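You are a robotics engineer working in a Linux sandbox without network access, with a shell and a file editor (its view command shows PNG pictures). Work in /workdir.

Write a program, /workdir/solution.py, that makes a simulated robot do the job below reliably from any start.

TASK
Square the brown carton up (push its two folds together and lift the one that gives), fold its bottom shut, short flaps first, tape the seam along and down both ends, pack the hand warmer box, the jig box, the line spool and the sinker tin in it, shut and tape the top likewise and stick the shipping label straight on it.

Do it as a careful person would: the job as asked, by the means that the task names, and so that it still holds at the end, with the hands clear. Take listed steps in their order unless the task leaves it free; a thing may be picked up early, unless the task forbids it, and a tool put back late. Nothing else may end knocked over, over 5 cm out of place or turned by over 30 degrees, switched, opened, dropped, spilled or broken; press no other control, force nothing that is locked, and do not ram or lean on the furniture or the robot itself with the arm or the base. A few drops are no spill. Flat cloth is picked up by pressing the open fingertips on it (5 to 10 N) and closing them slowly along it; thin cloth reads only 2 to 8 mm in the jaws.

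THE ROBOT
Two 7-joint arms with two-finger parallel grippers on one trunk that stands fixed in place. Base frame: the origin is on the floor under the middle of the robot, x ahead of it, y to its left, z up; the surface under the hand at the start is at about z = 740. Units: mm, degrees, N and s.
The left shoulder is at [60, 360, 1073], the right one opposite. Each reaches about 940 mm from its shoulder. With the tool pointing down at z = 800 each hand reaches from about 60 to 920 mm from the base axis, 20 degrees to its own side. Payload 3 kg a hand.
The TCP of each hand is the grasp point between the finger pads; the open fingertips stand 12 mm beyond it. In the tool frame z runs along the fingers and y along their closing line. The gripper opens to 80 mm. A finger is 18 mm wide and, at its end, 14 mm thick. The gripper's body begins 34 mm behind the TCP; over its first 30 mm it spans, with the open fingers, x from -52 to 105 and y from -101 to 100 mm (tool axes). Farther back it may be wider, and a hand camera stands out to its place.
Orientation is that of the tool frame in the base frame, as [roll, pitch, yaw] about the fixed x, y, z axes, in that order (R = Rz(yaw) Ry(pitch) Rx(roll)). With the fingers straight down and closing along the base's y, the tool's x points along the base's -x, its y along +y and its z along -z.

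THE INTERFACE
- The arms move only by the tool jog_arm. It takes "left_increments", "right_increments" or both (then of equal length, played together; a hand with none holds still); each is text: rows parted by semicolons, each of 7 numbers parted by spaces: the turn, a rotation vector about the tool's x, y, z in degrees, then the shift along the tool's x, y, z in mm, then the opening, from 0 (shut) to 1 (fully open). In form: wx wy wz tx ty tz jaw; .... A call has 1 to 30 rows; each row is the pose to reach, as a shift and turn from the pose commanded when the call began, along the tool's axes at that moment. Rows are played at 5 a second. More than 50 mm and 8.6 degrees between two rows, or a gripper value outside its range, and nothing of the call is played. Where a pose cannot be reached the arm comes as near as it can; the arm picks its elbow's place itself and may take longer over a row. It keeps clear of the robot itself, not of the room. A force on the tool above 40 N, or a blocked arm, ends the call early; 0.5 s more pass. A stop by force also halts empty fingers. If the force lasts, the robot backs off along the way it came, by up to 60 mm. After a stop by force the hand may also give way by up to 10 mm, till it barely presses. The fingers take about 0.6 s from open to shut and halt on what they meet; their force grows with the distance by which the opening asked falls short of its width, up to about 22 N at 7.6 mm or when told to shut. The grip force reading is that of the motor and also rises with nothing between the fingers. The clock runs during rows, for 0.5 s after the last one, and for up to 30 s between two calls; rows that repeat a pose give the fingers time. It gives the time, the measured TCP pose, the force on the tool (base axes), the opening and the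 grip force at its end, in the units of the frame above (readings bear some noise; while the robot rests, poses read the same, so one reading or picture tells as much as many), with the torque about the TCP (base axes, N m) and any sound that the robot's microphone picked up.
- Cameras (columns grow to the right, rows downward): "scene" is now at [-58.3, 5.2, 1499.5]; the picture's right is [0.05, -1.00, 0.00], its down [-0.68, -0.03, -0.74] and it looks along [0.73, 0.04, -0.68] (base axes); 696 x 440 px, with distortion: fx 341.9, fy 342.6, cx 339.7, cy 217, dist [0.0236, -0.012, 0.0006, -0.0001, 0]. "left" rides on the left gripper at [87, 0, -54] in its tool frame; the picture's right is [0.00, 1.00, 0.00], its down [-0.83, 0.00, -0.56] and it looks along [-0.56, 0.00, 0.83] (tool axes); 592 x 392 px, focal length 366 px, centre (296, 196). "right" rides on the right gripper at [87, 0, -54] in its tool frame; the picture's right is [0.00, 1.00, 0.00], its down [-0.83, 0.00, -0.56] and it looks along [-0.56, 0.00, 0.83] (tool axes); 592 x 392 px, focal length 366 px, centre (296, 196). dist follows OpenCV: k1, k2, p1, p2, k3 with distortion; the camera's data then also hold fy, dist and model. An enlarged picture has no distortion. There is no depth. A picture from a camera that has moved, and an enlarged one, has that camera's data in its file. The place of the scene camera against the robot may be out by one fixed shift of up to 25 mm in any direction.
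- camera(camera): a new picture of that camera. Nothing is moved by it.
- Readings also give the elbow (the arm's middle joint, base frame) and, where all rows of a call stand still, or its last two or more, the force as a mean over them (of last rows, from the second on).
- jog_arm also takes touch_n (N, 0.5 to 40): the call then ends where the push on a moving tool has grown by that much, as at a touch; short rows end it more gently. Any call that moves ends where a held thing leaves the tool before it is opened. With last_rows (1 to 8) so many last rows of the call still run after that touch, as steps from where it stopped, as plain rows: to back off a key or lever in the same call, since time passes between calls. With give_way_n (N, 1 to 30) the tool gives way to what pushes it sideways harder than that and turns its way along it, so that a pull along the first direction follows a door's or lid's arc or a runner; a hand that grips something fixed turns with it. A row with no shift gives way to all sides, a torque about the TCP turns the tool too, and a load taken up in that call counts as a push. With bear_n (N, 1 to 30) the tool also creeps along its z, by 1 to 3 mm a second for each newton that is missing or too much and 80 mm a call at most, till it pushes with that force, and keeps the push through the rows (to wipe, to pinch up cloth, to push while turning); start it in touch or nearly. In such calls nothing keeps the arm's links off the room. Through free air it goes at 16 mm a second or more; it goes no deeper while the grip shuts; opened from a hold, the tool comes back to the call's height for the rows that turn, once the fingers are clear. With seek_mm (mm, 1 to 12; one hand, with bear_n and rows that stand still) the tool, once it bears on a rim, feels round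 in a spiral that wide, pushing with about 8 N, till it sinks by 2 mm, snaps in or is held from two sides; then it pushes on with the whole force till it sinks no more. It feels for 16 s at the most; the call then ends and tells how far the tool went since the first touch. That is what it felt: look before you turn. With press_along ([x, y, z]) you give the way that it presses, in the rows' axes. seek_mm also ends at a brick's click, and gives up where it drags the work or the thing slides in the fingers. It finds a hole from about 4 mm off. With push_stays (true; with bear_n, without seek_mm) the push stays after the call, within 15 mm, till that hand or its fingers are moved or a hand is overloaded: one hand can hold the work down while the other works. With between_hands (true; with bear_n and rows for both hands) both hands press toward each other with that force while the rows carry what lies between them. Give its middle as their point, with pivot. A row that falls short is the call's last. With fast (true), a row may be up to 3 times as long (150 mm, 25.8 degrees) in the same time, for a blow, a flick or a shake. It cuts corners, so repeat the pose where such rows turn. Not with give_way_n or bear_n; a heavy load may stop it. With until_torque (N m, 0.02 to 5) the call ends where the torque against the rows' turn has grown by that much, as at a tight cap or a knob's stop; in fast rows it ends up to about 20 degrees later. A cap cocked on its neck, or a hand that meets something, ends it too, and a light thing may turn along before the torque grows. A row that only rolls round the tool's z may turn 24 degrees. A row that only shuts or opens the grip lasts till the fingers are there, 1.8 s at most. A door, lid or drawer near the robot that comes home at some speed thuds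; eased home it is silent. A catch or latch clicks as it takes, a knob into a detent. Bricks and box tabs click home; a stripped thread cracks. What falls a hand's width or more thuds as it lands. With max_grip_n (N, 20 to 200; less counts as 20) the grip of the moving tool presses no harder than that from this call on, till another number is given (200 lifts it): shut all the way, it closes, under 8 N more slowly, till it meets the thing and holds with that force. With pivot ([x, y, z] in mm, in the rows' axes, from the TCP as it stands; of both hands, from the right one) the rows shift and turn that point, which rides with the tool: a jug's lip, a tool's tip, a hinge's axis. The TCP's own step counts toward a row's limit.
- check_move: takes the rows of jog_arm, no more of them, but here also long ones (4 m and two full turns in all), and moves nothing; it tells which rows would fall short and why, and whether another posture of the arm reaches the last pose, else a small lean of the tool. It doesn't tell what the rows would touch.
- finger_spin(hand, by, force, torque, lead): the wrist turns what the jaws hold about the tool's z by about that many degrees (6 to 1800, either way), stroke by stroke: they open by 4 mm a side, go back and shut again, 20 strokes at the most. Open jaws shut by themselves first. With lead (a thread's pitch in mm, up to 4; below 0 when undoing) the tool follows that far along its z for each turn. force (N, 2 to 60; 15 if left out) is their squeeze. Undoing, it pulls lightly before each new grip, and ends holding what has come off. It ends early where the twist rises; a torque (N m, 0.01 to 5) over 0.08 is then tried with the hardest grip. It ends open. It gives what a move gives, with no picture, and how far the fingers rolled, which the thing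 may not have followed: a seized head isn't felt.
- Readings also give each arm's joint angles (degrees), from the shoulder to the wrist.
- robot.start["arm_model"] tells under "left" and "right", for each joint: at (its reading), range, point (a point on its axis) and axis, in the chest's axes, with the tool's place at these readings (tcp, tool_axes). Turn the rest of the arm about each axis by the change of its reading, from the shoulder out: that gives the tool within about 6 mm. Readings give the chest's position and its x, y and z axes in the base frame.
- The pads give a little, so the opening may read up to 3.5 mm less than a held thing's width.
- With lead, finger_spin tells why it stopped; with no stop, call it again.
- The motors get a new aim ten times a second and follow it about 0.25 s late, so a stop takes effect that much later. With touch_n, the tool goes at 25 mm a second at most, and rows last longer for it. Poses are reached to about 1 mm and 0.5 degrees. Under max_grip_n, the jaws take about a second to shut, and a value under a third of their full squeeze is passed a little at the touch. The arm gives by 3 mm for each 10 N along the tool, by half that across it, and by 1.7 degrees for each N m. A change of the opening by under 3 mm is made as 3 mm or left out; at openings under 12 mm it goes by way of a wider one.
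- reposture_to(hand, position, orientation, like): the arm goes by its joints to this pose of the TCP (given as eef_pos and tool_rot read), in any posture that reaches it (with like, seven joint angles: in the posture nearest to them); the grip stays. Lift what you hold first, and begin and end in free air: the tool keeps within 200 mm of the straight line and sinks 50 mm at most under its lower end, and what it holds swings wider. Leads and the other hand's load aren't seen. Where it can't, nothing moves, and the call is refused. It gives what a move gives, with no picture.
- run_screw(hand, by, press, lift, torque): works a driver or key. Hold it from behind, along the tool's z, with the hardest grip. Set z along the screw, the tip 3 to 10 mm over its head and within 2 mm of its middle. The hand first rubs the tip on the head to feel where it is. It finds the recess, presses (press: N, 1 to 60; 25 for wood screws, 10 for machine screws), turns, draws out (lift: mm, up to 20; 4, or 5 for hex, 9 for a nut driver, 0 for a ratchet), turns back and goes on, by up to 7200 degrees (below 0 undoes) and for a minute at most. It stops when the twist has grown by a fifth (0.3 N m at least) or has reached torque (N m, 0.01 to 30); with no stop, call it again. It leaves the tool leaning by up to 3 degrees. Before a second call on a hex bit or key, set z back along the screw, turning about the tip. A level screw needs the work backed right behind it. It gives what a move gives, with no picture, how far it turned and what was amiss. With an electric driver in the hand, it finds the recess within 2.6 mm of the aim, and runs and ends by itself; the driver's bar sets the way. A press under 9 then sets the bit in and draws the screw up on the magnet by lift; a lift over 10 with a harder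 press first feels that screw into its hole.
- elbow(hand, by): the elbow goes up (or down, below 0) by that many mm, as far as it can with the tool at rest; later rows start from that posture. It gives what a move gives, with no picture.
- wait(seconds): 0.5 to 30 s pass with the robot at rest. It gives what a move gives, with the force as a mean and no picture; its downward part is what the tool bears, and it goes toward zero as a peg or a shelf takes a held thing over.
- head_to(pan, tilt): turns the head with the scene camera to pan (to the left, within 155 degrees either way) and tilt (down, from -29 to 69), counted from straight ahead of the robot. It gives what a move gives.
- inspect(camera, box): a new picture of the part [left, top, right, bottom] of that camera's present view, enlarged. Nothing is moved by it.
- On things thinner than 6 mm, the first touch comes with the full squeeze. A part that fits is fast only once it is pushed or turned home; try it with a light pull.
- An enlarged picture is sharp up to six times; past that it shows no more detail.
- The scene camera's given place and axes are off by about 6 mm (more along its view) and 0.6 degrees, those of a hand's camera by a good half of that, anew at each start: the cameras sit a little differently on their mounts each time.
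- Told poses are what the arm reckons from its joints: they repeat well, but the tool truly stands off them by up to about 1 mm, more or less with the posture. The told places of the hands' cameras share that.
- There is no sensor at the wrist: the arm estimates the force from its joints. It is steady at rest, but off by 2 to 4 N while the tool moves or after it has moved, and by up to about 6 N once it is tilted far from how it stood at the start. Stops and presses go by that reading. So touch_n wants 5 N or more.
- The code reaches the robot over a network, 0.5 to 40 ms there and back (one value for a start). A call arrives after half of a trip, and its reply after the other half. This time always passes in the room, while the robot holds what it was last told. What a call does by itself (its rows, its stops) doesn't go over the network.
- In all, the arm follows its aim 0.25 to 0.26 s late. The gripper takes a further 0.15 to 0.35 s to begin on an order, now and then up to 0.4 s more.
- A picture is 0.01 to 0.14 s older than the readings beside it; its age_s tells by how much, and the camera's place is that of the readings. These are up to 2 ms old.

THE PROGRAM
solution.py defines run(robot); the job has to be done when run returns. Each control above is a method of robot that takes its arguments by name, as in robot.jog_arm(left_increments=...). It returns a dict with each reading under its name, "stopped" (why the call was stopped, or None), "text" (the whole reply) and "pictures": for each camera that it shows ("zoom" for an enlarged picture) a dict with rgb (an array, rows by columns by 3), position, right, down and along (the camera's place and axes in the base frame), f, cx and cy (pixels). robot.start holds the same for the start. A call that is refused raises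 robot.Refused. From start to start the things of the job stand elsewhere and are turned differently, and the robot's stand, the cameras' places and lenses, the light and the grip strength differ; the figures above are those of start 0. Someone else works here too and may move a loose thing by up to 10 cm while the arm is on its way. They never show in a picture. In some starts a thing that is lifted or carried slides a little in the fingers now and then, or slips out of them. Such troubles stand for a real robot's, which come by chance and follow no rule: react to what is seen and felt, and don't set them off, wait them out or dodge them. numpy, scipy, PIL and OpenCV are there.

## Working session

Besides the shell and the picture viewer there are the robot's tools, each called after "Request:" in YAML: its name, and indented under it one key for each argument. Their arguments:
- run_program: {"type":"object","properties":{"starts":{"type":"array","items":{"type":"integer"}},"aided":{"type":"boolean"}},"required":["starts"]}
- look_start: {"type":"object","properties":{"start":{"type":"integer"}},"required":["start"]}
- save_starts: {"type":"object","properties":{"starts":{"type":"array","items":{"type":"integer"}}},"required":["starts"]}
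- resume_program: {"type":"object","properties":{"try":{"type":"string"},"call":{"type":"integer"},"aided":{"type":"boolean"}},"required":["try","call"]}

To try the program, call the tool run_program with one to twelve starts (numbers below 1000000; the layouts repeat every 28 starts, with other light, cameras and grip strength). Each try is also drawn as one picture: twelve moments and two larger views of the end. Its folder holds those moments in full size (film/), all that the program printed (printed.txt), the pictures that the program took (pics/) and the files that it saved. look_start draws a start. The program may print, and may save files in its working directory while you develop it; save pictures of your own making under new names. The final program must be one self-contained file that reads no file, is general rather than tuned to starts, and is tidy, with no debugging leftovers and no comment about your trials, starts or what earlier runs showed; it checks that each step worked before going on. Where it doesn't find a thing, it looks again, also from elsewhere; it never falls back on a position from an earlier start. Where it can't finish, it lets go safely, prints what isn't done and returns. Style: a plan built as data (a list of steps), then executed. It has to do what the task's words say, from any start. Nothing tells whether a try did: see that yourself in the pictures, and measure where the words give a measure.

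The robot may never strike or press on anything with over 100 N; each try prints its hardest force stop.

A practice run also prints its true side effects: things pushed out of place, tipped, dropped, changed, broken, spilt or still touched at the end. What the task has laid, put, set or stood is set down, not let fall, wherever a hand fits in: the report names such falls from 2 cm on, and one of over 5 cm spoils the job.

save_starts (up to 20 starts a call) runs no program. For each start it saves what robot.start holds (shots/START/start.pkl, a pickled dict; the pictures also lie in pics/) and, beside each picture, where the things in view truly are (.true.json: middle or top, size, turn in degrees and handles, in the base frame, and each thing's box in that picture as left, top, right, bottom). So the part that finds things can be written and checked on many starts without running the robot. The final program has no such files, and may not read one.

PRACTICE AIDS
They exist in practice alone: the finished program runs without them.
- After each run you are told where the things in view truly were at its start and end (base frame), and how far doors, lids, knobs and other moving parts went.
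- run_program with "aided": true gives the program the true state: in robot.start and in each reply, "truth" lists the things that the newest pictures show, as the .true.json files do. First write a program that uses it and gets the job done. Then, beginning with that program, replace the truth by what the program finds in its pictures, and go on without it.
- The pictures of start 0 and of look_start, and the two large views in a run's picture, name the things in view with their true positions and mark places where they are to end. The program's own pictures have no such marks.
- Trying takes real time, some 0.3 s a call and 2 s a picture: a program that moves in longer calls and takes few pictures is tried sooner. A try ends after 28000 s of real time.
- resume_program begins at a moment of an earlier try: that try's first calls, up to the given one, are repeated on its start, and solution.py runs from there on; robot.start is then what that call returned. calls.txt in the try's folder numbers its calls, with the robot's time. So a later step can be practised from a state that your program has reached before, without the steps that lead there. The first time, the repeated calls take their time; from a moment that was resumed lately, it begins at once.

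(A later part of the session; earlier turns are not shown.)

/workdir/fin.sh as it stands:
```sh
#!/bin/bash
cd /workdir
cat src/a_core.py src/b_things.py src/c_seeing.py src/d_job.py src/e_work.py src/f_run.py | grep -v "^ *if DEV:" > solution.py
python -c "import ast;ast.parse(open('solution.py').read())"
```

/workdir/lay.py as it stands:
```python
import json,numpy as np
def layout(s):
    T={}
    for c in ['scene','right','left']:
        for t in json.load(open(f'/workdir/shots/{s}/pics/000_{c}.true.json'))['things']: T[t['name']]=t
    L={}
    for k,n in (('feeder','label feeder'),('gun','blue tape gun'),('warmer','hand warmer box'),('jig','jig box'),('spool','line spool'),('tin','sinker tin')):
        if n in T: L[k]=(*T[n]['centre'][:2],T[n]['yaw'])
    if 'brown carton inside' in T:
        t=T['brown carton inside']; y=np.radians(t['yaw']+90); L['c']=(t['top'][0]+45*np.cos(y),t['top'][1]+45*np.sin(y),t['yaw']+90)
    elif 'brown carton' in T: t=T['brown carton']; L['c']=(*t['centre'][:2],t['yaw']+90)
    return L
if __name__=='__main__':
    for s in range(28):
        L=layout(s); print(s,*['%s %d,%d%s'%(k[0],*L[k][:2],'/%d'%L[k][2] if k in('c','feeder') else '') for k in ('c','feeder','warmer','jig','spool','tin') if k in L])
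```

Request:
run_program:
  starts: [0,1,8]
  aided: true

```text
start 0: the program ran to its end; ended at 1066 s after 623 calls; force stops 0; side effects: line spool was let fall 3 cm into its place; sinker tin was let fall 2 cm into its place; picture: runs/065_start0/film.png
truly, at the start (base frame, mm): brown carton middle [750.0, -175.0, 742.0], turned -90.0 degrees; hand warmer box middle [611.0, 194.0, 757.0], turned 17.0 degrees; brown carton inside top [705.0, -175.0, 818.0], turned -90.0 degrees; jig box middle [848.0, 223.0, 753.0], turned -110.0 degrees; line spool middle [742.0, 150.0, 752.0], turned -27.0 degrees; sinker tin middle [672.0, -3.0, 754.0], turned -27.0 degrees; shipping label middle [858.0, 48.0, 815.0], turned -84.0 degrees; brown carton back bottom flap middle [661.0, -325.0, 751.0], turned to 0.0 degrees (shut 90.0, open 0.0); brown carton right bottom flap middle [665.0, -350.0, 744.0], turned to -0.0 degrees (shut 90.0, open 0.0); brown carton front bottom flap middle [661.0, -175.0, 742.0], turned to 0.0 degrees (shut 90.0, open 0.0); brown carton left bottom flap middle [665.0, -150.0, 748.0], turned to 0.0 degrees (shut 90.0, open 0.0); brown carton back wall middle [750.0, -325.0, 751.0], turned to 178.0 degrees (shut 90.0, open 0.0); brown carton left wall middle [750.0, -150.0, 748.0], turned to 2.0 degrees (shut 90.0, open 0.0); brown carton back top flap middle [839.0, -325.0, 751.0], turned to 0.0 degrees (shut 90.0, open 0.0); label feeder middle [884.0, 51.0, 777.0], turned -84.0 degrees
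truly, at the end (base frame, mm): brown carton middle [762.0, -107.0, 792.0], turned -85.0 degrees; shipping label middle [716.0, -110.0, 845.0], turned -175.0 degrees
truly, parts that move: brown carton back bottom flap turns from 90 (shut) to 0 (open) degrees: 0 at the start, -2.9 to 90.3 on the way, 90 at the end; brown carton right bottom flap turns from 90 (shut) to 0 (open) degrees: -0 at the start, -0 to 140.3 on the way, 89.7 at the end; brown carton front bottom flap turns from 90 (shut) to 0 (open) degrees: 0 at the start, 0 to 90.3 on the way, 90 at the end; brown carton left bottom flap turns from 90 (shut) to 0 (open) degrees: 0 at the start, 0 to 143.5 on the way, 89.7 at the end; brown carton back wall turns from 90 (shut) to 0 (open) degrees: 178 at the start, 45 to 178 on the way, 90.6 at the end; brown carton left wall turns from 90 (shut) to 0 (open) degrees: 2 at the start, 2 to 135.1 on the way, 89.4 at the end; brown carton back top flap turns from 90 (shut) to 0 (open) degrees: 0 at the start, -87.4 to 90.3 on the way, 90.1 at the end; brown carton left top flap turns from 90 (shut) to 0 (open) degrees: 0 at the start, -80.4 to 138.6 on the way, 90 at the end
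0@0; 1@31 [660. -60.] 122; 2@31; 3@123; 4@144; 5@164; slip [ 0.8  0.2 -0.2] -0.6 -1.5 -2.6 -2.2 -1.8 -9.9 -1.3 off -0/48 -2/49 6@177 snap; 7@246; 8@274; 9@295; 10@314; 11@330; 12@361; 13@391; 14@419; 15@451; 16@468; slip [ 1.7  0.1 -2. ] -1.0 -1.3 -2.8 -2.7 -2.0 -9.7 -0.9 off -2/48 -2/48 17@481 snap; label [11.1  2.1 -0.9  8.2] 0.61 0.01 stuck (array([0.2, 1.1]), np.float64(-0.2)) 18@550; 19@622;

start 1: the program ran to its end; ended at 1049 s after 597 calls; force stops 0; side effects: jig box was let fall 3 cm into its place; line spool was let fall 2 cm into its place; picture: runs/065_start1/film.png
truly, at the start (base frame, mm): hand warmer box middle [801.0, 170.0, 757.0], turned 7.0 degrees; brown carton inside top [676.0, -195.0, 818.0], turned -100.0 degrees; jig box middle [557.0, -24.0, 753.0], turned -173.0 degrees; line spool middle [656.0, 238.0, 752.0], turned -60.0 degrees; sinker tin middle [668.0, 31.0, 754.0], turned 74.0 degrees; shipping label middle [840.0, -2.0, 815.0], turned -76.0 degrees; brown carton back bottom flap middle [606.0, -334.0, 751.0], turned to 0.0 degrees (shut 90.0, open 0.0); brown carton right bottom flap middle [605.0, -360.0, 744.0], turned to -0.0 degrees (shut 90.0, open 0.0); brown carton back wall middle [694.0, -350.0, 751.0], turned to 178.0 degrees (shut 90.0, open 0.0); brown carton front bottom flap middle [633.0, -187.0, 742.0], turned to 0.0 degrees (shut 90.0, open 0.0); brown carton left bottom flap middle [641.0, -163.0, 748.0], turned to 0.0 degrees (shut 90.0, open 0.0); brown carton left wall middle [725.0, -178.0, 748.0], turned to 2.0 degrees (shut 90.0, open 0.0); brown carton back top flap middle [781.0, -366.0, 751.0], turned to 0.0 degrees (shut 90.0, open 0.0); brown carton front top flap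 middle [808.0, -218.0, 742.0], turned to 0.0 degrees (shut 90.0, open 0.0); brown carton left top flap middle [808.0, -193.0, 748.0], turned to 0.0 degrees (shut 90.0, open 0.0); blue tape gun middle [746.0, -576.0, 769.0], turned 4.0 degrees
truly, at the end (base frame, mm): brown carton middle [751.0, -163.0, 792.0], turned -70.0 degrees; shipping label middle [704.0, -177.0, 845.0], turned -160.0 degrees
truly, parts that move: brown carton back bottom flap turns from 90 (shut) to 0 (open) degrees: 0 at the start, -2.9 to 90.3 on the way, 90 at the end; brown carton right bottom flap turns from 90 (shut) to 0 (open) degrees: -0 at the start, -0 to 141.1 on the way, 89.7 at the end; brown carton back wall turns from 90 (shut) to 0 (open) degrees: 178 at the start, 45 to 178 on the way, 90.3 at the end; brown carton front bottom flap turns from 90 (shut) to 0 (open) degrees: 0 at the start, 0 to 90.3 on the way, 90 at the end; brown carton left bottom flap turns from 90 (shut) to 0 (open) degrees: 0 at the start, 0 to 144.4 on the way, 89.7 at the end; brown carton left wall turns from 90 (shut) to 0 (open) degrees: 2 at the start, 2 to 135.1 on the way, 89.7 at the end; brown carton back top flap turns from 90 (shut) to 0 (open) degrees: 0 at the start, -87.3 to 90.3 on the way, 90 at the end; brown carton front top flap turns from 90 (shut) to 0 (open) degrees: 0 at the start, -84.4 to 90.3 on the way, 90.3 at the end
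0@0; 1@31 [620. -60.] 120; 2@31; 3@107; 4@128; 5@148; slip [-0.1  0.3  0.5] 0.9 -2.0 -1.7 -0.9 -0.3 -9.5 -0.4 off -0/48 -0/48 6@161 snap; 7@228; 8@255; 9@276; 10@294; 11@308; 12@340; 13@369; 14@397; 15@427; 16@444; slip [-0.7  0.3  1.9] -0.2 -2.2 -0.9 -1.0 -0.2 -9.8 -0.3 off -0/48 -0/48 17@457 snap; label [ 8.4  0.3 -0.5  8.1] 0.63 0.02 stuck (array([-3. ,  2.2]), np.float64(-0.1)) 18@524; 19@596;

start 8: the program ran to its end; ended at 1119 s after 655 calls; force stops 0; side effects: jig box was let fall 2 cm into its place; line spool was let fall 3 cm into its place; picture: runs/065_start8/film.png
truly, at the start (base frame, mm): brown carton middle [650.0, -275.0, 742.0], turned -90.0 degrees; hand warmer box middle [679.0, -59.0, 757.0], turned 100.0 degrees; brown carton inside top [605.0, -275.0, 818.0], turned -90.0 degrees; jig box middle [522.0, -41.0, 753.0], turned -115.0 degrees; line spool middle [749.0, 35.0, 752.0], turned -80.0 degrees; sinker tin middle [522.0, 67.0, 754.0], turned -108.0 degrees; shipping label middle [796.0, -90.0, 815.0], turned -93.0 degrees; brown carton front bottom flap middle [561.0, -275.0, 742.0], turned to 0.0 degrees (shut 90.0, open 0.0); brown carton back bottom flap middle [561.0, -425.0, 751.0], turned to 0.0 degrees (shut 90.0, open 0.0); brown carton left bottom flap middle [565.0, -250.0, 748.0], turned to 0.0 degrees (shut 90.0, open 0.0); brown carton left wall middle [650.0, -250.0, 748.0], turned to 2.0 degrees (shut 90.0, open 0.0); brown carton back wall middle [650.0, -425.0, 751.0], turned to 178.0 degrees (shut 90.0, open 0.0); brown carton left top flap middle [735.0, -250.0, 748.0], turned to 0.0 degrees (shut 90.0, open 0.0); brown carton front top flap middle [739.0, -275.0, 742.0], turned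 to 0.0 degrees (shut 90.0, open 0.0); brown carton back top flap middle [739.0, -425.0, 751.0], turned to 0.0 degrees (shut 90.0, open 0.0); label feeder middle [822.0, -91.0, 777.0], turned -93.0 degrees
truly, at the end (base frame, mm): brown carton middle [614.0, 72.0, 792.0], turned -70.0 degrees; shipping label middle [567.0, 54.0, 845.0], turned -159.0 degrees
truly, parts that move: brown carton front bottom flap turns from 90 (shut) to 0 (open) degrees: 0 at the start, 0 to 90.3 on the way, 90 at the end; brown carton back bottom flap turns from 90 (shut) to 0 (open) degrees: 0 at the start, -2.9 to 90.3 on the way, 90 at the end; brown carton left bottom flap turns from 90 (shut) to 0 (open) degrees: 0 at the start, 0 to 143.4 on the way, 89.7 at the end; brown carton left wall turns from 90 (shut) to 0 (open) degrees: 2 at the start, 2 to 135.1 on the way, 89.7 at the end; brown carton back wall turns from 90 (shut) to 0 (open) degrees: 178 at the start, 45 to 178 on the way, 90.3 at the end; brown carton left top flap turns from 90 (shut) to 0 (open) degrees: 0 at the start, -80.3 to 138.6 on the way, 89.9 at the end; brown carton front top flap turns from 90 (shut) to 0 (open) degrees: 0 at the start, -85.5 to 90.3 on the way, 90.2 at the end; brown carton back top flap turns from 90 (shut) to 0 (open) degrees: 0 at the start, -87.7 to 90.3 on the way, 90.1 at the end
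0@0; 1@30 [590. -60.] 118; 2@30; 3@151; 4@173; 5@193; slip [-0.1  0.5 -0.9] 1.4 0.3 -0.9 -0.5 0.2 -7.1 0.1 off 0/48 -1/47 6@206 snap; 7@275; 8@302; 9@323; 10@340; 11@354; 12@386; 13@416; 14@445; 15@475; 16@496; slip [-0.1  0.7  2.2] 1.2 -0.2 -1.0 -0.2 0.0 -6.7 -0.2 off 0/48 0/48 17@509 snap; label [ 1.6 -2.1  1.6 -8.8] 0.61 0.02 stuck (array([-2.1, -1.7]), np.float64(-0.2)) 18@579; 19@654;
```

View /workdir/runs/065_start0/film.png

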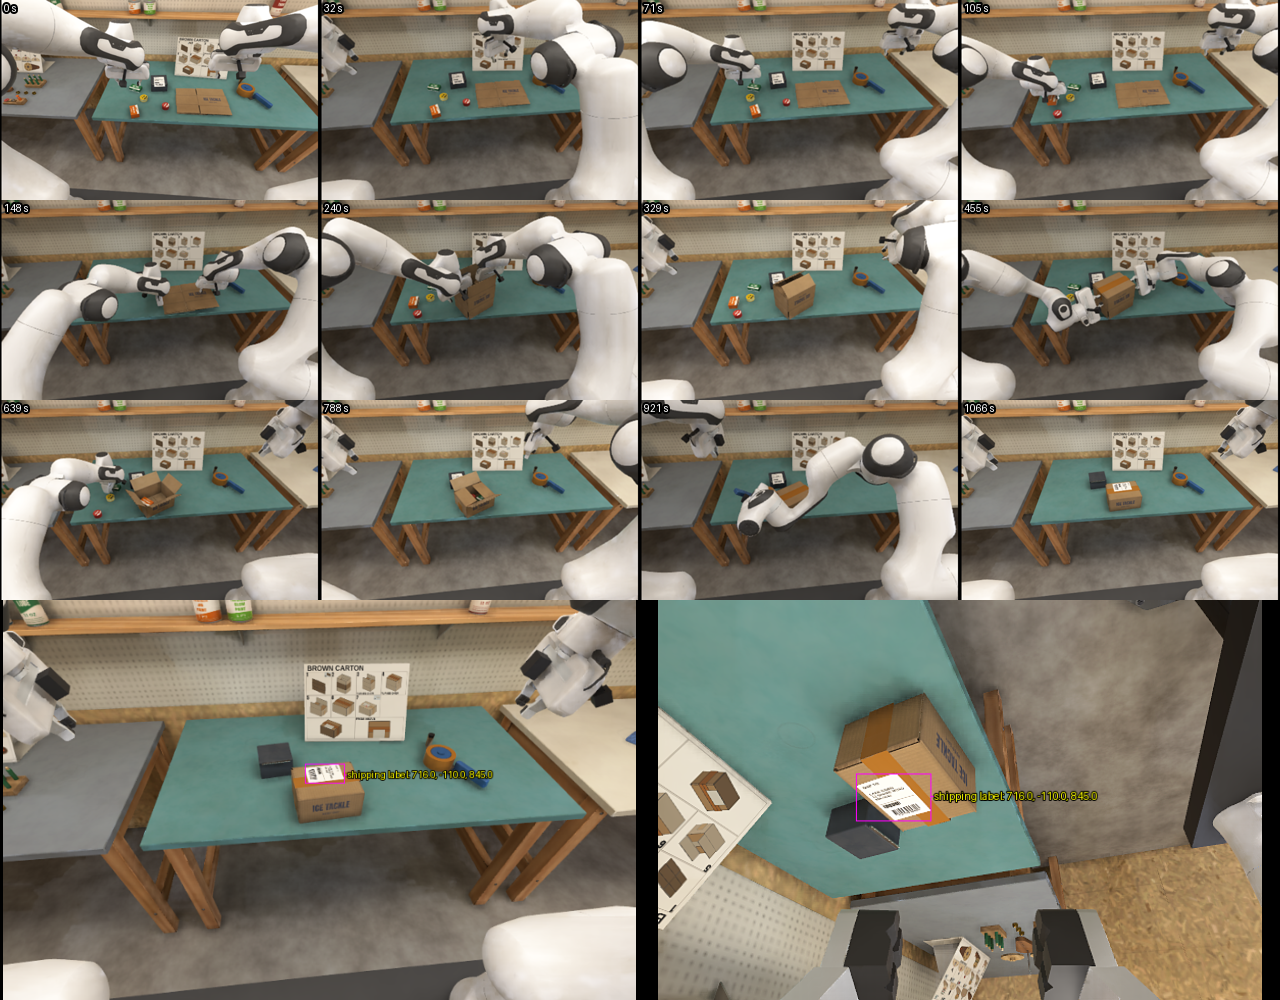

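```bash
cd /workdir && cat src/c_seeing.py && ls runs/065_start0 runs/065_start0/film
```

```text
# ---------------------------------------------------------------- seeing

# Ranges of hue, saturation and value, once the picture is tinted so that the table has its colour.
TABLE_COLOUR = vec(98, 135, 124)
COLOURS = {
    "table": ((149, 178), (0.18, 0.42), (0.14, 0.85)),
    "card": ((25, 41), (0.30, 0.64), (0.14, 1.0)),
    "amber": ((27, 40), (0.64, 1.0), (0.2, 1.0)),
    "orange": ((13, 28), (0.58, 1.0), (0.25, 9.0)),
    "red": ((-20, 12), (0.33, 1.0), (0.2, 9.0)),
    "yellow": ((42, 64), (0.45, 1.0), (0.25, 9.0)),
    "green": ((95, 143), (0.2, 1.0), (0.12, 9.0)),
    "blue": ((200, 235), (0.38, 1.0), (0.15, 1.0)),
    "white": ((-60, 300), (0.0, 0.24), (0.68, 9.0)),
    "dark": ((-60, 300), (0.0, 0.17), (0.0, 0.33))}


class View:
    """A picture sorted into colours, with the place of its camera."""

    def __init__(self, camera, picture, tint):
        self.camera, self.f = camera, picture["f"]
        self.centre = vec(picture["cx"], picture["cy"])
        self.told = Pose(vec(*picture["position"]),
                         np.column_stack([picture[axis] for axis in ("right", "down", "along")]))
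        self.correct(np.zeros(6))
        rgb = cv2.GaussianBlur(np.float32(picture["rgb"]) / 255, (0, 0), 0.8)
        self.size = vec(rgb.shape[1], rgb.shape[0])
        hue, saturation, value = cv2.split(cv2.cvtColor(rgb, cv2.COLOR_RGB2HSV))
        teal = (hue > 135) & (hue < 200) & (saturation > 0.17) & (saturation < 0.45) & (value > 0.25)
        if tint is None or teal.mean() > 0.2:
            tint = TABLE_COLOUR / 255 / np.median(rgb[teal], 0) if teal.any() else np.ones(3)
        self.tint = tint
        self.hsv = cv2.cvtColor(rgb * np.float32(tint), cv2.COLOR_RGB2HSV)
        self.hsv[..., 0] = (self.hsv[..., 0] + 60) % 360 - 60

    def correct(self, error):
        """Takes the camera to be shifted and turned so from where it is told to be."""
        self.p = self.told.p + self.told.R @ error[:3]
        self.R = self.told.R @ Rotation.from_rotvec(error[3:], degrees=True).as_matrix()

    def hide(self, centres, radii):
        """Blanks out what balls cover."""
        depths = self.depth(centres)
        for pixel, depth, radius in zip(self.project(centres), depths, radii):
            if depth > radius + 15:
                cv2.circle(self.hsv, tuple(np.int32(pixel).tolist()), int(self.f * (radius + 2) / depth),
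                           (0, -1, -1), -1)

    def mask(self, *colours):
        return np.any([cv2.inRange(self.hsv, *np.float32(COLOURS[colour]).T.copy()) > 0
                       for colour in colours], 0)

    def depth(self, points):
        return (points - self.p) @ self.R[:, 2]

    def project(self, points):
        local = (points - self.p) @ self.R
        return self.centre + self.f * local[..., :2] / np.maximum(local[..., 2:], 5)

    def shows(self, point, border=0):
        pixel = self.project(point)
        return self.depth(point) > 30 and (pixel > border).all() and (pixel < self.size - border).all()

    def saturation(self, points):
        columns, rows = np.clip(self.project(np.array(points)), 0, self.size - 1).astype(int).T
        return np.median(self.hsv[rows, columns, 1])

    def on_level(self, pixels, z):
        """Where the rays of pixels meet a level plane."""
        rays = ((pixels - self.centre) / self.f) @ self.R[:, :2].T + self.R[:, 2]
        return self.p + rays * (z - self.p[2]) / np.minimum(rays[..., 2:], -1e-3)

    def blobs(self, colours, z, least):
        """Middles, on a level, of the patches of these colours, the largest first."""
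        count, _, stats, middles = cv2.connectedComponentsWithStats(np.uint8(self.mask(*colours)))
        points = self.on_level(middles[1:] + 0.5, z)
        areas = stats[1:, cv2.CC_STAT_AREA] * (self.depth(points) / self.f) ** 2
        return [points[k] for k in np.argsort(-areas) if areas[k] > least]


class Looks(NamedTuple):
    """The colours of a thing, and those that can only be beside it."""
    own: tuple
    beside: tuple = ("table",)


class Canvas:
    """The part of a view round some points, on which outlines are drawn and scored."""

    def __init__(self, view, looks, points, border, grain):
        self.view = view
        pixel = max(view.depth(points.mean(0)), 30) / view.f
        pixels = view.project(points)
        self.low = np.clip(pixels.min(0) - border / pixel, 0, view.size - 2).astype(int)
        high = np.clip(pixels.max(0) + border / pixel, self.low + 2, view.size).astype(int)
        size = np.maximum(np.round((high - self.low) * min(1, pixel / grain)), 2).astype(int)
        self.scale = size / (high - self.low)
        self.area = pixel ** 2 / self.scale.prod()
        self.own, self.beside = (
            cv2.resize(np.float32(view.mask(*colours)[self.low[1]:high[1], self.low[0]:high[0]]),
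                       tuple(size.tolist()), interpolation=cv2.INTER_AREA) for colours in looks)
        self.weights = cv2.GaussianBlur(self.own - self.beside, (0, 0), 1.0).ravel() * self.area / 255

    def draw(self, solids):
        pixels = (self.view.project(np.concatenate(solids)) - self.low) * self.scale - 0.5
        pixels = np.int32(np.clip(pixels, -2000, 2000) * 16)
        cover, first = np.zeros(self.own.shape, np.uint8), 0
        for solid in solids:
            cv2.fillConvexPoly(cover, cv2.convexHull(pixels[first:first + len(solid)]), 255, cv2.LINE_AA, 4)
            first += len(solid)
        return cover

    def tally(self, solids):
        """Areas: in all, of the own colours and of the wrong ones within the outline."""
        inside = cv2.erode(self.draw(solids), np.ones((3, 3), np.uint8)) > 200
        return vec(inside.sum(), self.own[inside].sum(), self.beside[inside].sum()) * self.area


class Fit(NamedTuple):
    """Values of a model; the shares of its outline that show its own colours and wrong ones."""
    values: np.ndarray
    score: float
    seen: float
    wrong: float


def fit(views, looks, model, starts, steps, grain, stiffness=0.0):
    """The values for which the outline of model(values), a list of convex solids, fits the views best.

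    The search goes from coarse to fine; stiffness draws each value toward that of the first start."""
    steps, prior = vec(*steps), vec(*starts[0])
    starts = [vec(*start) for start in starts]
    for coarseness, keep in ((3.0, 4), (1.0, 1)):
        points = np.concatenate([solid for start in starts for solid in model(start)])
        canvases = [Canvas(view, looks, points, 30 * coarseness, grain * coarseness) for view in views]

        def loss(values):
            solids = model(values)
            return (np.sum(stiffness * ((values - prior) / steps) ** 2)
                    - sum(canvas.weights @ canvas.draw(solids).ravel() for canvas in canvases))

        def descend(start, reach):
            simplex = np.vstack([np.zeros(len(steps)), np.eye(len(steps))]) * reach
            found = minimize(lambda shift: loss(start + shift * steps), simplex[0], method="Nelder-Mead",
                             options=dict(initial_simplex=simplex, xatol=0.02 * coarseness, fatol=math.inf))
            return start + found.x * steps

        starts = [descend(descend(start, coarseness), -coarseness / 2)
                  for start in sorted(starts, key=loss)[:keep]]
        starts = [min(starts, key=loss)]
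    area, own, wrong = sum(canvas.tally(model(starts[0])) for canvas in canvases)
    return Fit(starts[0], -loss(starts[0]), own / max(area, 1), wrong / max(area, 1))


def block(low, high):
    return np.array(list(itertools.product(*zip(low, high))), float)


def drum(x, y, radius, low, high):
    ring = [(x + radius * cosd(angle), y + radius * sind(angle)) for angle in range(0, 360, 15)]
    return np.array([(*point, z) for point in ring for z in (low, high)])


def set_at(solids, p, R):
    return [p + solid @ R.T for solid in solids]


def yawed(angle):
    return np.array([[cosd(angle), -sind(angle), 0], [sind(angle), cosd(angle), 0], [0, 0, 1]])


def item_solids(item):
    half = vec(item.length, item.width, item.height) / 2
    return [drum(0, 0, half[0], -half[2], half[2]) if item.round else block(-half, half)]


def slab(ends, reach, normal):
    """A piece of card: its inner face goes by reach from the edge between ends."""
    face = np.vstack([ends, ends + reach])
    return np.vstack([face, face + normal * 3.5])


def carton_solids(upper, lower, corner=90.0):
    """Walls and flaps of the standing carton; flap angles go far, left, near, right, inward from upright."""
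    slant = vec(150 * cosd(corner), -150 * sind(corner), 0)
    edges = [X * along + slant * side / 2 for along, side in ((100, 1), (-100, 1), (-100, -1), (100, -1))]
    solids = []
    for k, (start, end) in enumerate([(0, 1), (3, 0), (2, 3), (1, 2)]):
        ends = np.array([edges[start], edges[end]])
        out = heading(bearing(ends[1] - ends[0]) + 90)
        crease = (SHORT_CREASE if k % 2 else LONG_CREASE) * Z
        solids.append(slab(ends - LONG_CREASE * Z, 2 * LONG_CREASE * Z, out))
        for sign, angle in ((1, upper[k]), (-1, lower[k])):
            solids.append(slab(ends + crease * sign, (Z * sign * cosd(angle) - out * sind(angle)) * FLAP,
                               Z * sign * sind(angle) + out * cosd(angle)))
    return solids


def carton_model(z, values):
    """The carton at x, y, yaw, with the angle of its corners and of its four upper flaps."""
    x, y, yaw, corner, *upper = values
    solids = carton_solids(upper, [90 * (z == UPRIGHT)] * 4, corner)
    if z != LYING:
        return set_at(solids, vec(x, y, z), yawed(yaw))
    middle = vec(x, y, TABLE + 3.5 + 75 * sind(corner)) - heading(yaw) * 75 * cosd(corner)
    return set_at(solids, middle, yawed(yaw) @ vec((1, 0, 0), (0, 0, -1), (0, 1, 0)))


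class Kind(NamedTuple):
    """A rigid thing as the cameras see it: its middle's height, where its colour is thickest, how it rests."""
    solids: list
    looks: Looks
    z: float
    turns: range = range(1)
    patch: np.ndarray = np.zeros(3)
    rest: np.ndarray = np.eye(3)

    def tipped(self, rest, height):
        return Kind(set_at(self.solids, 0, rest), self.looks, TABLE + height, range(0, 360, 30), rest @ self.patch, rest)


GUN, FEEDER, LABEL = "tape gun", "label feeder", "shipping label"
CARD = Looks(("card",))
KINDS = {name: Kind(item_solids(item), Looks((item.colour,)), TABLE + item.height / 2,
                    range(1) if item.round else range(0, 180, 30)) for name, item in ITEMS.items()}
KINDS[GUN] = Kind([block((-153, -28.5, -16), (-24, -8, 11)), drum(36, 8.7, 36, 22, 23)],
                  Looks(("blue",), ("table", "amber")), TABLE + 29, range(0, 360, 20), vec(36, 8.7, 23))
KINDS[FEEDER] = Kind([block((-59, -60, -37.5), (59, 60, 37.5))], Looks(("dark",)), TABLE + 37.5, range(0, 90, 20))
KINDS[LABEL] = Kind([block((-LABEL_LENGTH / 2, -LABEL_WIDTH / 2, 0), (LABEL_LENGTH / 2, LABEL_WIDTH / 2, 0))],
                    Looks(("white",), ("table", "dark")), LABEL_HEIGHT, range(0, 360, 90))


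def rests(name):
    """The ways in which a thing can come to rest after a fall, the usual one first."""
    kind = KINDS[name]
    if name == GUN:
        roll = drum(37, 7.5, 55, -24, 24)
        kind = kind._replace(solids=[kind.solids[0], roll[roll[:, 1] > 10]], looks=Looks(("blue", "amber", "orange")))
        return [kind] + [kind.tipped(rot(X, roll) @ rot(Z, nod), height)
                         for roll, nod, height in ((90, 6.6, 46), (-90, 21, 63), (180, 0, 29))]
    if name not in ITEMS:
        return [kind]
    item = ITEMS[name]
    return [kind, kind.tipped(rot(X, 90), item.width / 2), kind.tipped(rot(Y, 90), item.length / 2)][:3 - item.round]


def fit_rigid(views, kind, spots):
    def model(values):
        return set_at(kind.solids, vec(values[0], values[1], kind.z), yawed(values[2]))
    return fit(views, kind.looks, model, [(*spot.p[:2], spot.yaw) for spot in spots], (5, 5, 4), 1.0, (0, 0, 0.2))


def fit_kind(views, kind, spots):
    """The place of a rigid thing, searched from the given ones; None if it doesn't show there."""
    found = spots and views and fit_rigid(views, kind, spots)
    if not found or found.wrong > 0.07 or found.seen < 0.08:
        return None
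    return Spot(vec(*found.values[:2], kind.z), found.values[2])


def table_outline(view):
    """The table's top, a little short of its edges."""
    contours, _ = cv2.findContours(np.uint8(view.mask("table")), cv2.RETR_EXTERNAL, cv2.CHAIN_APPROX_SIMPLE)
    pixels = cv2.convexHull(max(contours, key=cv2.contourArea))[:, 0] + 0.5
    points = view.on_level(pixels, TABLE)
    return np.float32(points[:, :2] + (14, 0))


def leaflet_box(view):
    """The leaflet's board: it leans back from the longest edge where white stands on the table."""
    rows, columns = np.nonzero(view.mask("white")[:-4] & view.mask("table")[4:])
    points = view.on_level(np.column_stack([columns, rows + 2.0]), TABLE)
    best = (0, 0, None)
    for yaw in range(-40, 41):
        ahead = points @ heading(yaw)
        for offset in np.unique(np.round(ahead / 8)) * 8:
            near = np.abs(ahead - offset) < 8
            best = max(best, (near.sum(), yaw, near), key=lambda line: line[0])
    count, yaw, near = best
    if count < 150:
        return []
    low, high = np.percentile(points[near] @ rot(Z, yaw), (4, 96), axis=0)
    R = rot(Z, yaw) @ rot(Y, 17)
    return [Box(rot(Z, yaw) @ (low + high) / 2 + R @ vec(20, 0, 200), R, vec(25, (high - low)[1] / 2 + 25, 200))]


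def camera_errors(sightings):
    """Errors of the cameras' places and the things' places that best explain (view, name, point) sightings."""
    cameras = sorted({view.camera for view, _, _ in sightings})
    names = sorted({name for _, name, _ in sightings})
    pixels = [view.project(point) for view, _, point in sightings]
    places = np.array([np.median([point for _, seen, point in sightings if seen == name], 0) for name in names])
    spread = np.concatenate([[15] * 3 + [0.5] * 3 if camera == "scene" else [3] * 3 + [0.3] * 3
                             for camera in cameras])

    def misses(values):
        errors, shifts = values[:len(spread)].reshape(-1, 6), values[len(spread):].reshape(-1, 2)
        found = [values[:len(spread)] / spread]
        for (view, name, _), pixel in zip(sightings, pixels):
            view.correct(errors[cameras.index(view.camera)])
            k = names.index(name)
            found.append((view.on_level(pixel, places[k, 2]) - places[k])[:2] - shifts[k])
        return np.concatenate(found)

    values = np.zeros(len(spread) + 2 * len(names))
    for loss in ("linear", "soft_l1", "cauchy"):
        values = least_squares(misses, values, loss=loss, f_scale=1.5).x
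    misses(values)
    return dict(zip(cameras, values[:len(spread)].reshape(-1, 6)))


class Eyes:
    """Takes pictures and turns them into views."""

    def __init__(self, mover):
        self.mover, self.robot = mover, mover.robot
        self.errors = {camera: np.zeros(6) for camera in ("scene", *HANDS)}
        self.frames = {camera: View(camera, self.robot.start["pictures"][camera], None) for camera in self.errors}

    def view(self, camera, picture):
        view = View(camera, picture, self.frames[camera].tint)
        view.correct(self.errors[camera])
        for hand in HANDS:
            centres, radii = ARMS[hand].balls(self.mover.joints(hand), hand_balls(self.mover.gap(hand) / 80))
            view.hide(centres[0], radii)
        return view

    def whole(self, camera):
        self.frames[camera] = self.view(camera, self.robot.camera(camera=camera)["pictures"][camera])
        return self.frames[camera]

    def turn_head(self, pan, tilt):
        self.mover.note(self.robot.head_to(pan=pan, tilt=tilt))
        self.whole("scene")

    def frame_now(self, camera):
        """The camera's whole view as it stands now, without a new picture."""
        view = copy.copy(self.frames[camera])
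        if camera in HANDS:
            hand = self.mover.measured(camera)
            view.p, view.R = hand.p + hand.R @ CAMERA.p, hand.R @ CAMERA.R
        return view

    def zoom(self, camera, point, radius):
        """An enlarged view of a ball round a point."""
        view = self.frame_now(camera)
        half = np.clip(radius * view.f / max(view.depth(point), 30), 40, None) * vec(1.3, 1)
        half = np.minimum(half, view.size / 2)
        middle = np.clip(view.project(point), half, view.size - half)
        box = [int(value) for value in (*(middle - half), *(middle + half))]
        return self.view(camera, self.robot.inspect(camera=camera, box=box)["pictures"]["zoom"])

    def look(self, point, radius, cameras=("scene", *HANDS)):
        """Views of a place from those cameras that face it."""
        return [self.zoom(camera, point, radius) for camera in cameras
                if self.frame_now(camera).shows(point, 10)]
runs/065_start0:
calls.txt
film
film.png
log.txt
pics
printed.txt
solution.py
state0.pkl
state1.pkl
state10.pkl
state11.pkl
state12.pkl
state13.pkl
state14.pkl
state15.pkl
state16.pkl
state17.pkl
state18.pkl
state19.pkl
state2.pkl
state3.pkl
state4.pkl
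state5.pkl
state6.pkl
state7.pkl
state8.pkl
state9.pkl

runs/065_start0/film:
00_0s.png
01_32s.png
02_71s.png
03_105s.png
04_148s.png
05_240s.png
06_329s.png
07_455s.png
08_639s.png
09_788s.png
10_921s.png
11_1066s.png
```

```bash
cd /workdir && ./fin.sh && grep -n "DEV" solution.py; cp solution.py dev/final_v1.py; ls pics | head -50
```

```text
m.png
m2.png
```

Request:
run_program:
  starts: [2]
  aided: false

```text
start 2: the program ran to its end; ended at 646 s after 406 calls; force stops 1, the hardest at 40 N; side effects: none; picture: runs/066_start2/film.png
truly, at the start (base frame, mm): brown carton middle [700.0, -175.0, 742.0], turned -90.0 degrees; hand warmer box middle [741.0, 0.0, 757.0], turned -15.0 degrees; brown carton inside top [655.0, -175.0, 818.0], turned -90.0 degrees; jig box middle [578.0, -2.0, 753.0], turned -20.0 degrees; line spool middle [732.0, 141.0, 752.0], turned 130.0 degrees; sinker tin middle [624.0, 101.0, 754.0], turned -124.0 degrees; shipping label middle [880.0, 47.0, 815.0], turned -60.0 degrees; brown carton back bottom flap middle [611.0, -325.0, 751.0], turned to 0.0 degrees (shut 90.0, open 0.0); brown carton right bottom flap middle [615.0, -350.0, 744.0], turned to -0.0 degrees (shut 90.0, open 0.0); brown carton front bottom flap middle [611.0, -175.0, 742.0], turned to 0.0 degrees (shut 90.0, open 0.0); brown carton left bottom flap middle [615.0, -150.0, 748.0], turned to 0.0 degrees (shut 90.0, open 0.0); brown carton back wall middle [700.0, -325.0, 751.0], turned to 178.0 degrees (shut 90.0, open 0.0); brown carton left wall middle [700.0, -150.0, 748.0], turned to 2.0 degrees (shut 90.0, open 0.0); brown carton back top flap middle [789.0, -325.0, 751.0], turned to 0.0 degrees (shut 90.0, open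 0.0); brown carton front top flap middle [789.0, -175.0, 742.0], turned to 0.0 degrees (shut 90.0, open 0.0); brown carton left top flap middle [785.0, -150.0, 748.0], turned to 0.0 degrees (shut 90.0, open 0.0)
truly, at the end (base frame, mm): brown carton middle [705.0, -29.0, 792.0], turned -67.0 degrees; hand warmer box middle [756.0, 5.0, 757.0], turned -32.0 degrees; jig box middle [643.0, 262.0, 753.0], turned -90.0 degrees; line spool middle [760.0, 192.0, 752.0], turned 138.0 degrees; sinker tin middle [559.0, 200.0, 754.0], turned -125.0 degrees; shipping label middle [880.0, 47.0, 815.0], turned -60.0 degrees
truly, parts that move: brown carton back bottom flap turns from 90 (shut) to 0 (open) degrees: 0 at the start, -2.9 to 90.3 on the way, 90 at the end; brown carton right bottom flap turns from 90 (shut) to 0 (open) degrees: -0 at the start, -0 to 143.8 on the way, 89.7 at the end; brown carton front bottom flap turns from 90 (shut) to 0 (open) degrees: 0 at the start, 0 to 90.3 on the way, 90 at the end; brown carton left bottom flap turns from 90 (shut) to 0 (open) degrees: 0 at the start, 0 to 141.1 on the way, 89.8 at the end; brown carton back wall turns from 90 (shut) to 0 (open) degrees: 178 at the start, 45 to 178 on the way, 91.3 at the end; brown carton left wall turns from 90 (shut) to 0 (open) degrees: 2 at the start, 2 to 135.1 on the way, 88.7 at the end; brown carton back top flap turns from 90 (shut) to 0 (open) degrees: 0 at the start, -88.1 to 1.7 on the way, -51.7 at the end; brown carton front top flap turns from 90 (shut) to 0 (open) degrees: 0 at the start, -86.1 to 1.5 on the way, -50.4 at the end
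stand it bottom up: stopped in row 5 (right hand): the force on the tool passed its limit at 40 N 
tape the bottom: there is no free way for the right hand
pack the hand warmer box: the poses are out of reach
pack the hand warmer box: the poses are out of reach
pack the hand warmer box: the poses are out of reach
pack the hand warmer box: the poses are out of reach
pack the hand warmer box: the poses are out of reach
Not done: pack the hand warmer box; pack the jig box; pack the line spool; pack the sinker tin; fold the short top flaps; fold the long top flaps; tape the top; stick the label on; put the tape gun back
```

```bash
cd /workdir && ls runs/066_start2 && head -c 1500 runs/066_start2/calls.txt && cat dev/lg.sh dev/pc.py dev/st.py dev/ed.py dev/all28.py
```

```text
calls.txt
film
film.png
pics
printed.txt
solution.py
1 1.8 s reposture_to
2 3.5 s reposture_to
3 5.3 s reposture_to
4 7.1 s reposture_to
5 8.1 s head_to
6 8.1 s camera
7 8.1 s inspect
8 9.2 s inspect
9 9.2 s inspect
10 9.3 s inspect
11 11.0 s reposture_to
12 12.7 s reposture_to
13 14.3 s reposture_to
14 14.3 s camera
15 15.9 s reposture_to
16 17.4 s reposture_to
17 18.9 s reposture_to
18 18.9 s camera
19 21.4 s reposture_to
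20 23.1 s reposture_to
21 24.7 s reposture_to
22 26.9 s reposture_to
23 26.9 s camera
24 28.8 s reposture_to
25 31.2 s reposture_to
26 32.9 s reposture_to
27 32.9 s camera
28 34.6 s reposture_to
29 36.2 s reposture_to
30 36.2 s camera
31 46.7 s jog_arm
32 48.4 s reposture_to
33 50.0 s reposture_to
34 51.7 s reposture_to
35 51.7 s camera
36 53.0 s jog_arm
37 53.1 s camera
38 55.2 s jog_arm
39 56.9 s jog_arm
40 58.2 s jog_arm
41 59.5 s jog_arm
42 61.6 s reposture_to
43 62.9 s jog_arm
44 64.6 s jog_arm
45 66.3 s jog_arm
46 67.4 s jog_arm
47 68.3 s jog_arm
48 68.3 s camera
49 70.5 s jog_arm
50 72.4 s reposture_to
51 72.4 s camera
52 73.8 s jog_arm
53 73.8 s camera
54 75.9 s jog_arm
55 77.6 s jog_arm
56 78.9 s jog_arm
57 80.2 s jog_arm
58 81.2 s reposture_to
59 82.7 s jog_arm
60 84.8 s jog_arm
61 86.5 s jog_arm
62 87.6 s jog_arm
63 88.5 s jog_arm
64 88.5 s camera
65 90.0 s jog_arm
66 92.1 s reposture_to
67 92.1 s camera
68 93.5 s jog_arm
69 93.5 s camera
70 95.6 s jog_arm
71 98.3 s jog_arm
72 99.6 s jog_arm
73 100.9 s jog_arm
74 102.9 s reposture_to
75 104.6 s reposture_to
76 105.9 s jog_arm
77 107.7 s jog_arm
78#!/bin/bash
# lg.sh run from to : compact log
awk -v a=$2 -v b=$3 '/^[0-9]/{n=$1} n>=a&&n<=b' /workdir/runs/$1*/log.txt | grep -v "^# sat \|^[0-9]* t[0-9]* \(rep\|ins\|cam\)\|${4:-^# SEEN}" | sed 's/ q[-0-9,]*//g; s/ t[0-9]* jog//; s/(the readings.*//; s/ | $//' | cut -c1-170
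import sys,glob,re
from PIL import Image,ImageEnhance
# pc.py run:call ... : the picture taken at that logged call (matched by order), centre crop
out=[]
for a in sys.argv[1:]:
    run,call,*z=a.split(':'); d=glob.glob('/workdir/runs/%s*'%run)[0]
    calls=[int(l.split()[0]) for l in open(d+'/log.txt') if re.match(r'\d+ t\d+ (ins|cam)',l)]
    fs=[f for f in sorted(glob.glob(d+'/pics/*.png'),key=lambda f:int(f.split('/')[-1].split('_')[0]))]
    k=min(range(len(calls)),key=lambda k:abs(calls[k]-int(call)))
    f=fs[k-len(calls)]; print(calls[k],f.split('/')[-1],end='; ')
    i=Image.open(f).convert('RGB'); w,h=i.size; s=int(h*(float(z[0]) if z else .42))
    out.append(ImageEnhance.Brightness(i.crop((w//2-s,h//2-s,w//2+s,h//2+s)).resize((400,400),Image.LANCZOS)).enhance(1.3))
W=Image.new('RGB',(400*min(3,len(out)),400*((len(out)+2)//3)))
for n,i in enumerate(out): W.paste(i,(400*(n%3),400*(n//3)))
W.save('/workdir/pics/m.png')
import sys,glob; sys.path.insert(0,'/workdir')
exec(open('/workdir/solution.py').read())
class Fake:
    Refused=Exception
    def __init__(s,start): s.start=start; s.now={}
    def say(s,*a): pass
def load(run,k):
    S=undump(pickle.load(open(glob.glob('/workdir/runs/%s*/state%d.pkl'%(run,k))[0],'rb')))
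    st=pickle.load(open('/workdir/shots/6/start.pkl','rb')); st['pictures']=S['pics']
    job=Job(Fake(st)); job.__dict__.update(S['job']); job.mover.obstacles=S['obs']; job.eyes.errors=S['err']
    return job
def pic(f):
    import json; from PIL import Image
    d=json.load(open(f[:-4]+'.json')); d['rgb']=np.array(Image.open(f).convert('RGB')); return d
def edit(path,*pairs):
    path='/workdir/src/'+path+'.py'; s=open(path).read()
    for a,b in pairs:
        assert s.count(a)==1,(s.count(a),a)
        s=s.replace(a,b)
    open(path,'w').write(s)
def cut(path,start,end,new=''):
    path='/workdir/src/'+path+'.py'; s=open(path).read()
    assert s.count(start)==1,(s.count(start),start)
    i=s.index(start); j=s.index(end,i+1) if end else len(s)
    open(path,'w').write(s[:i]+new+s[j:])
exec(open('/workdir/dev/st.py').read())
from lay import layout
import multiprocessing as mp
def make(s):
    st=pickle.load(open('/workdir/shots/%d/start.pkl'%s,'rb')); job=Job(Fake(st)); L=layout(s)
    v=job.eyes.frames['scene']; job.table=table_outline(v)
    x,y,a=L['c']; job.note_carton(FLAT,(x,y,a+90,2,0,0,0,0)); job.heading_for=job.carton
    f=x-187+14; c=Spot(vec(x,y,0),a)
    job.table=np.float32([c.at(u,w)[:2] for u,w in ((-173,-560+y),(-173,930+y),(500,930+y),(500,-560+y))])
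    for k,n in (('warmer','hand warmer box'),('jig','jig box'),('spool','line spool'),('tin','sinker tin'),('gun',GUN)):
        if k in L: job.note(n,Spot(vec(*L[k][:2],KINDS[n].z),L[k][2]))
    if GUN not in job.spots: job.note(GUN,Spot(vec(x,y-380,769),0))
    T={t['name']:t for c in ('scene','left','right') for t in __import__('json').load(open('/workdir/shots/%d/pics/000_%s.true.json'%(s,c)))['things']}
    t=T['shipping label']; lab=Spot(vec(*t['centre']),t['yaw']+90); job.note(LABEL,lab); job.note(FEEDER,Spot(lab.at(26),lab.yaw).level(777.5))
    return job
def one(s):
    job=make(s); t0=time.time(); o='%2d c%s f%s'%(s,job.carton.p[:2].round(),job.spots[FEEDER].p[:2].round())
    try:
        job.choose_site(); S=job.site; o+=' site %d,%d,%d m%.0f'%(*S.p[:2],S.yaw,job.margin(*work_scripts(S)))
        p,off,e=job.squaring_place(); o+=' sq %s %d'%((p.p-job.carton.p)[:2].round() if e else '-',off)
        m,sp=job.standing_place(p.level(LYING)); o+=' st %.0f %s'%(m,sp and round(sp.p[1]-S.p[1]))
        m,ly=job.lying_place(S); sp=job.standing_place(ly)[1]; o+=' ly %.0f %d'%(m,sp.p[1]-S.p[1])
        job.note_carton(Form(UPRIGHT),(*sp.p[:2],S.yaw,90,0,0,0,0)); o+=' sl %.0f'%job.slide_leans(S)[0]
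        job.note_carton(Form(UPRIGHT,90,90,90),(*S.p[:2],S.yaw-5,90,90,90,90,90)); sp,side=job.label_place()
        o+=' label %s %s%d'%('-' if sp is job.carton else '%d,%d,%d'%(*sp.p[:2],sp.yaw),side[0][0],side[1])
    except Trouble as e: o+=' TROUBLE %s'%e
    return o+' %.0fs'%(time.time()-t0)
if __name__=='__main__':
    for o in mp.Pool(2).imap(one,eval(sys.argv[1])): print(o,flush=True)
```

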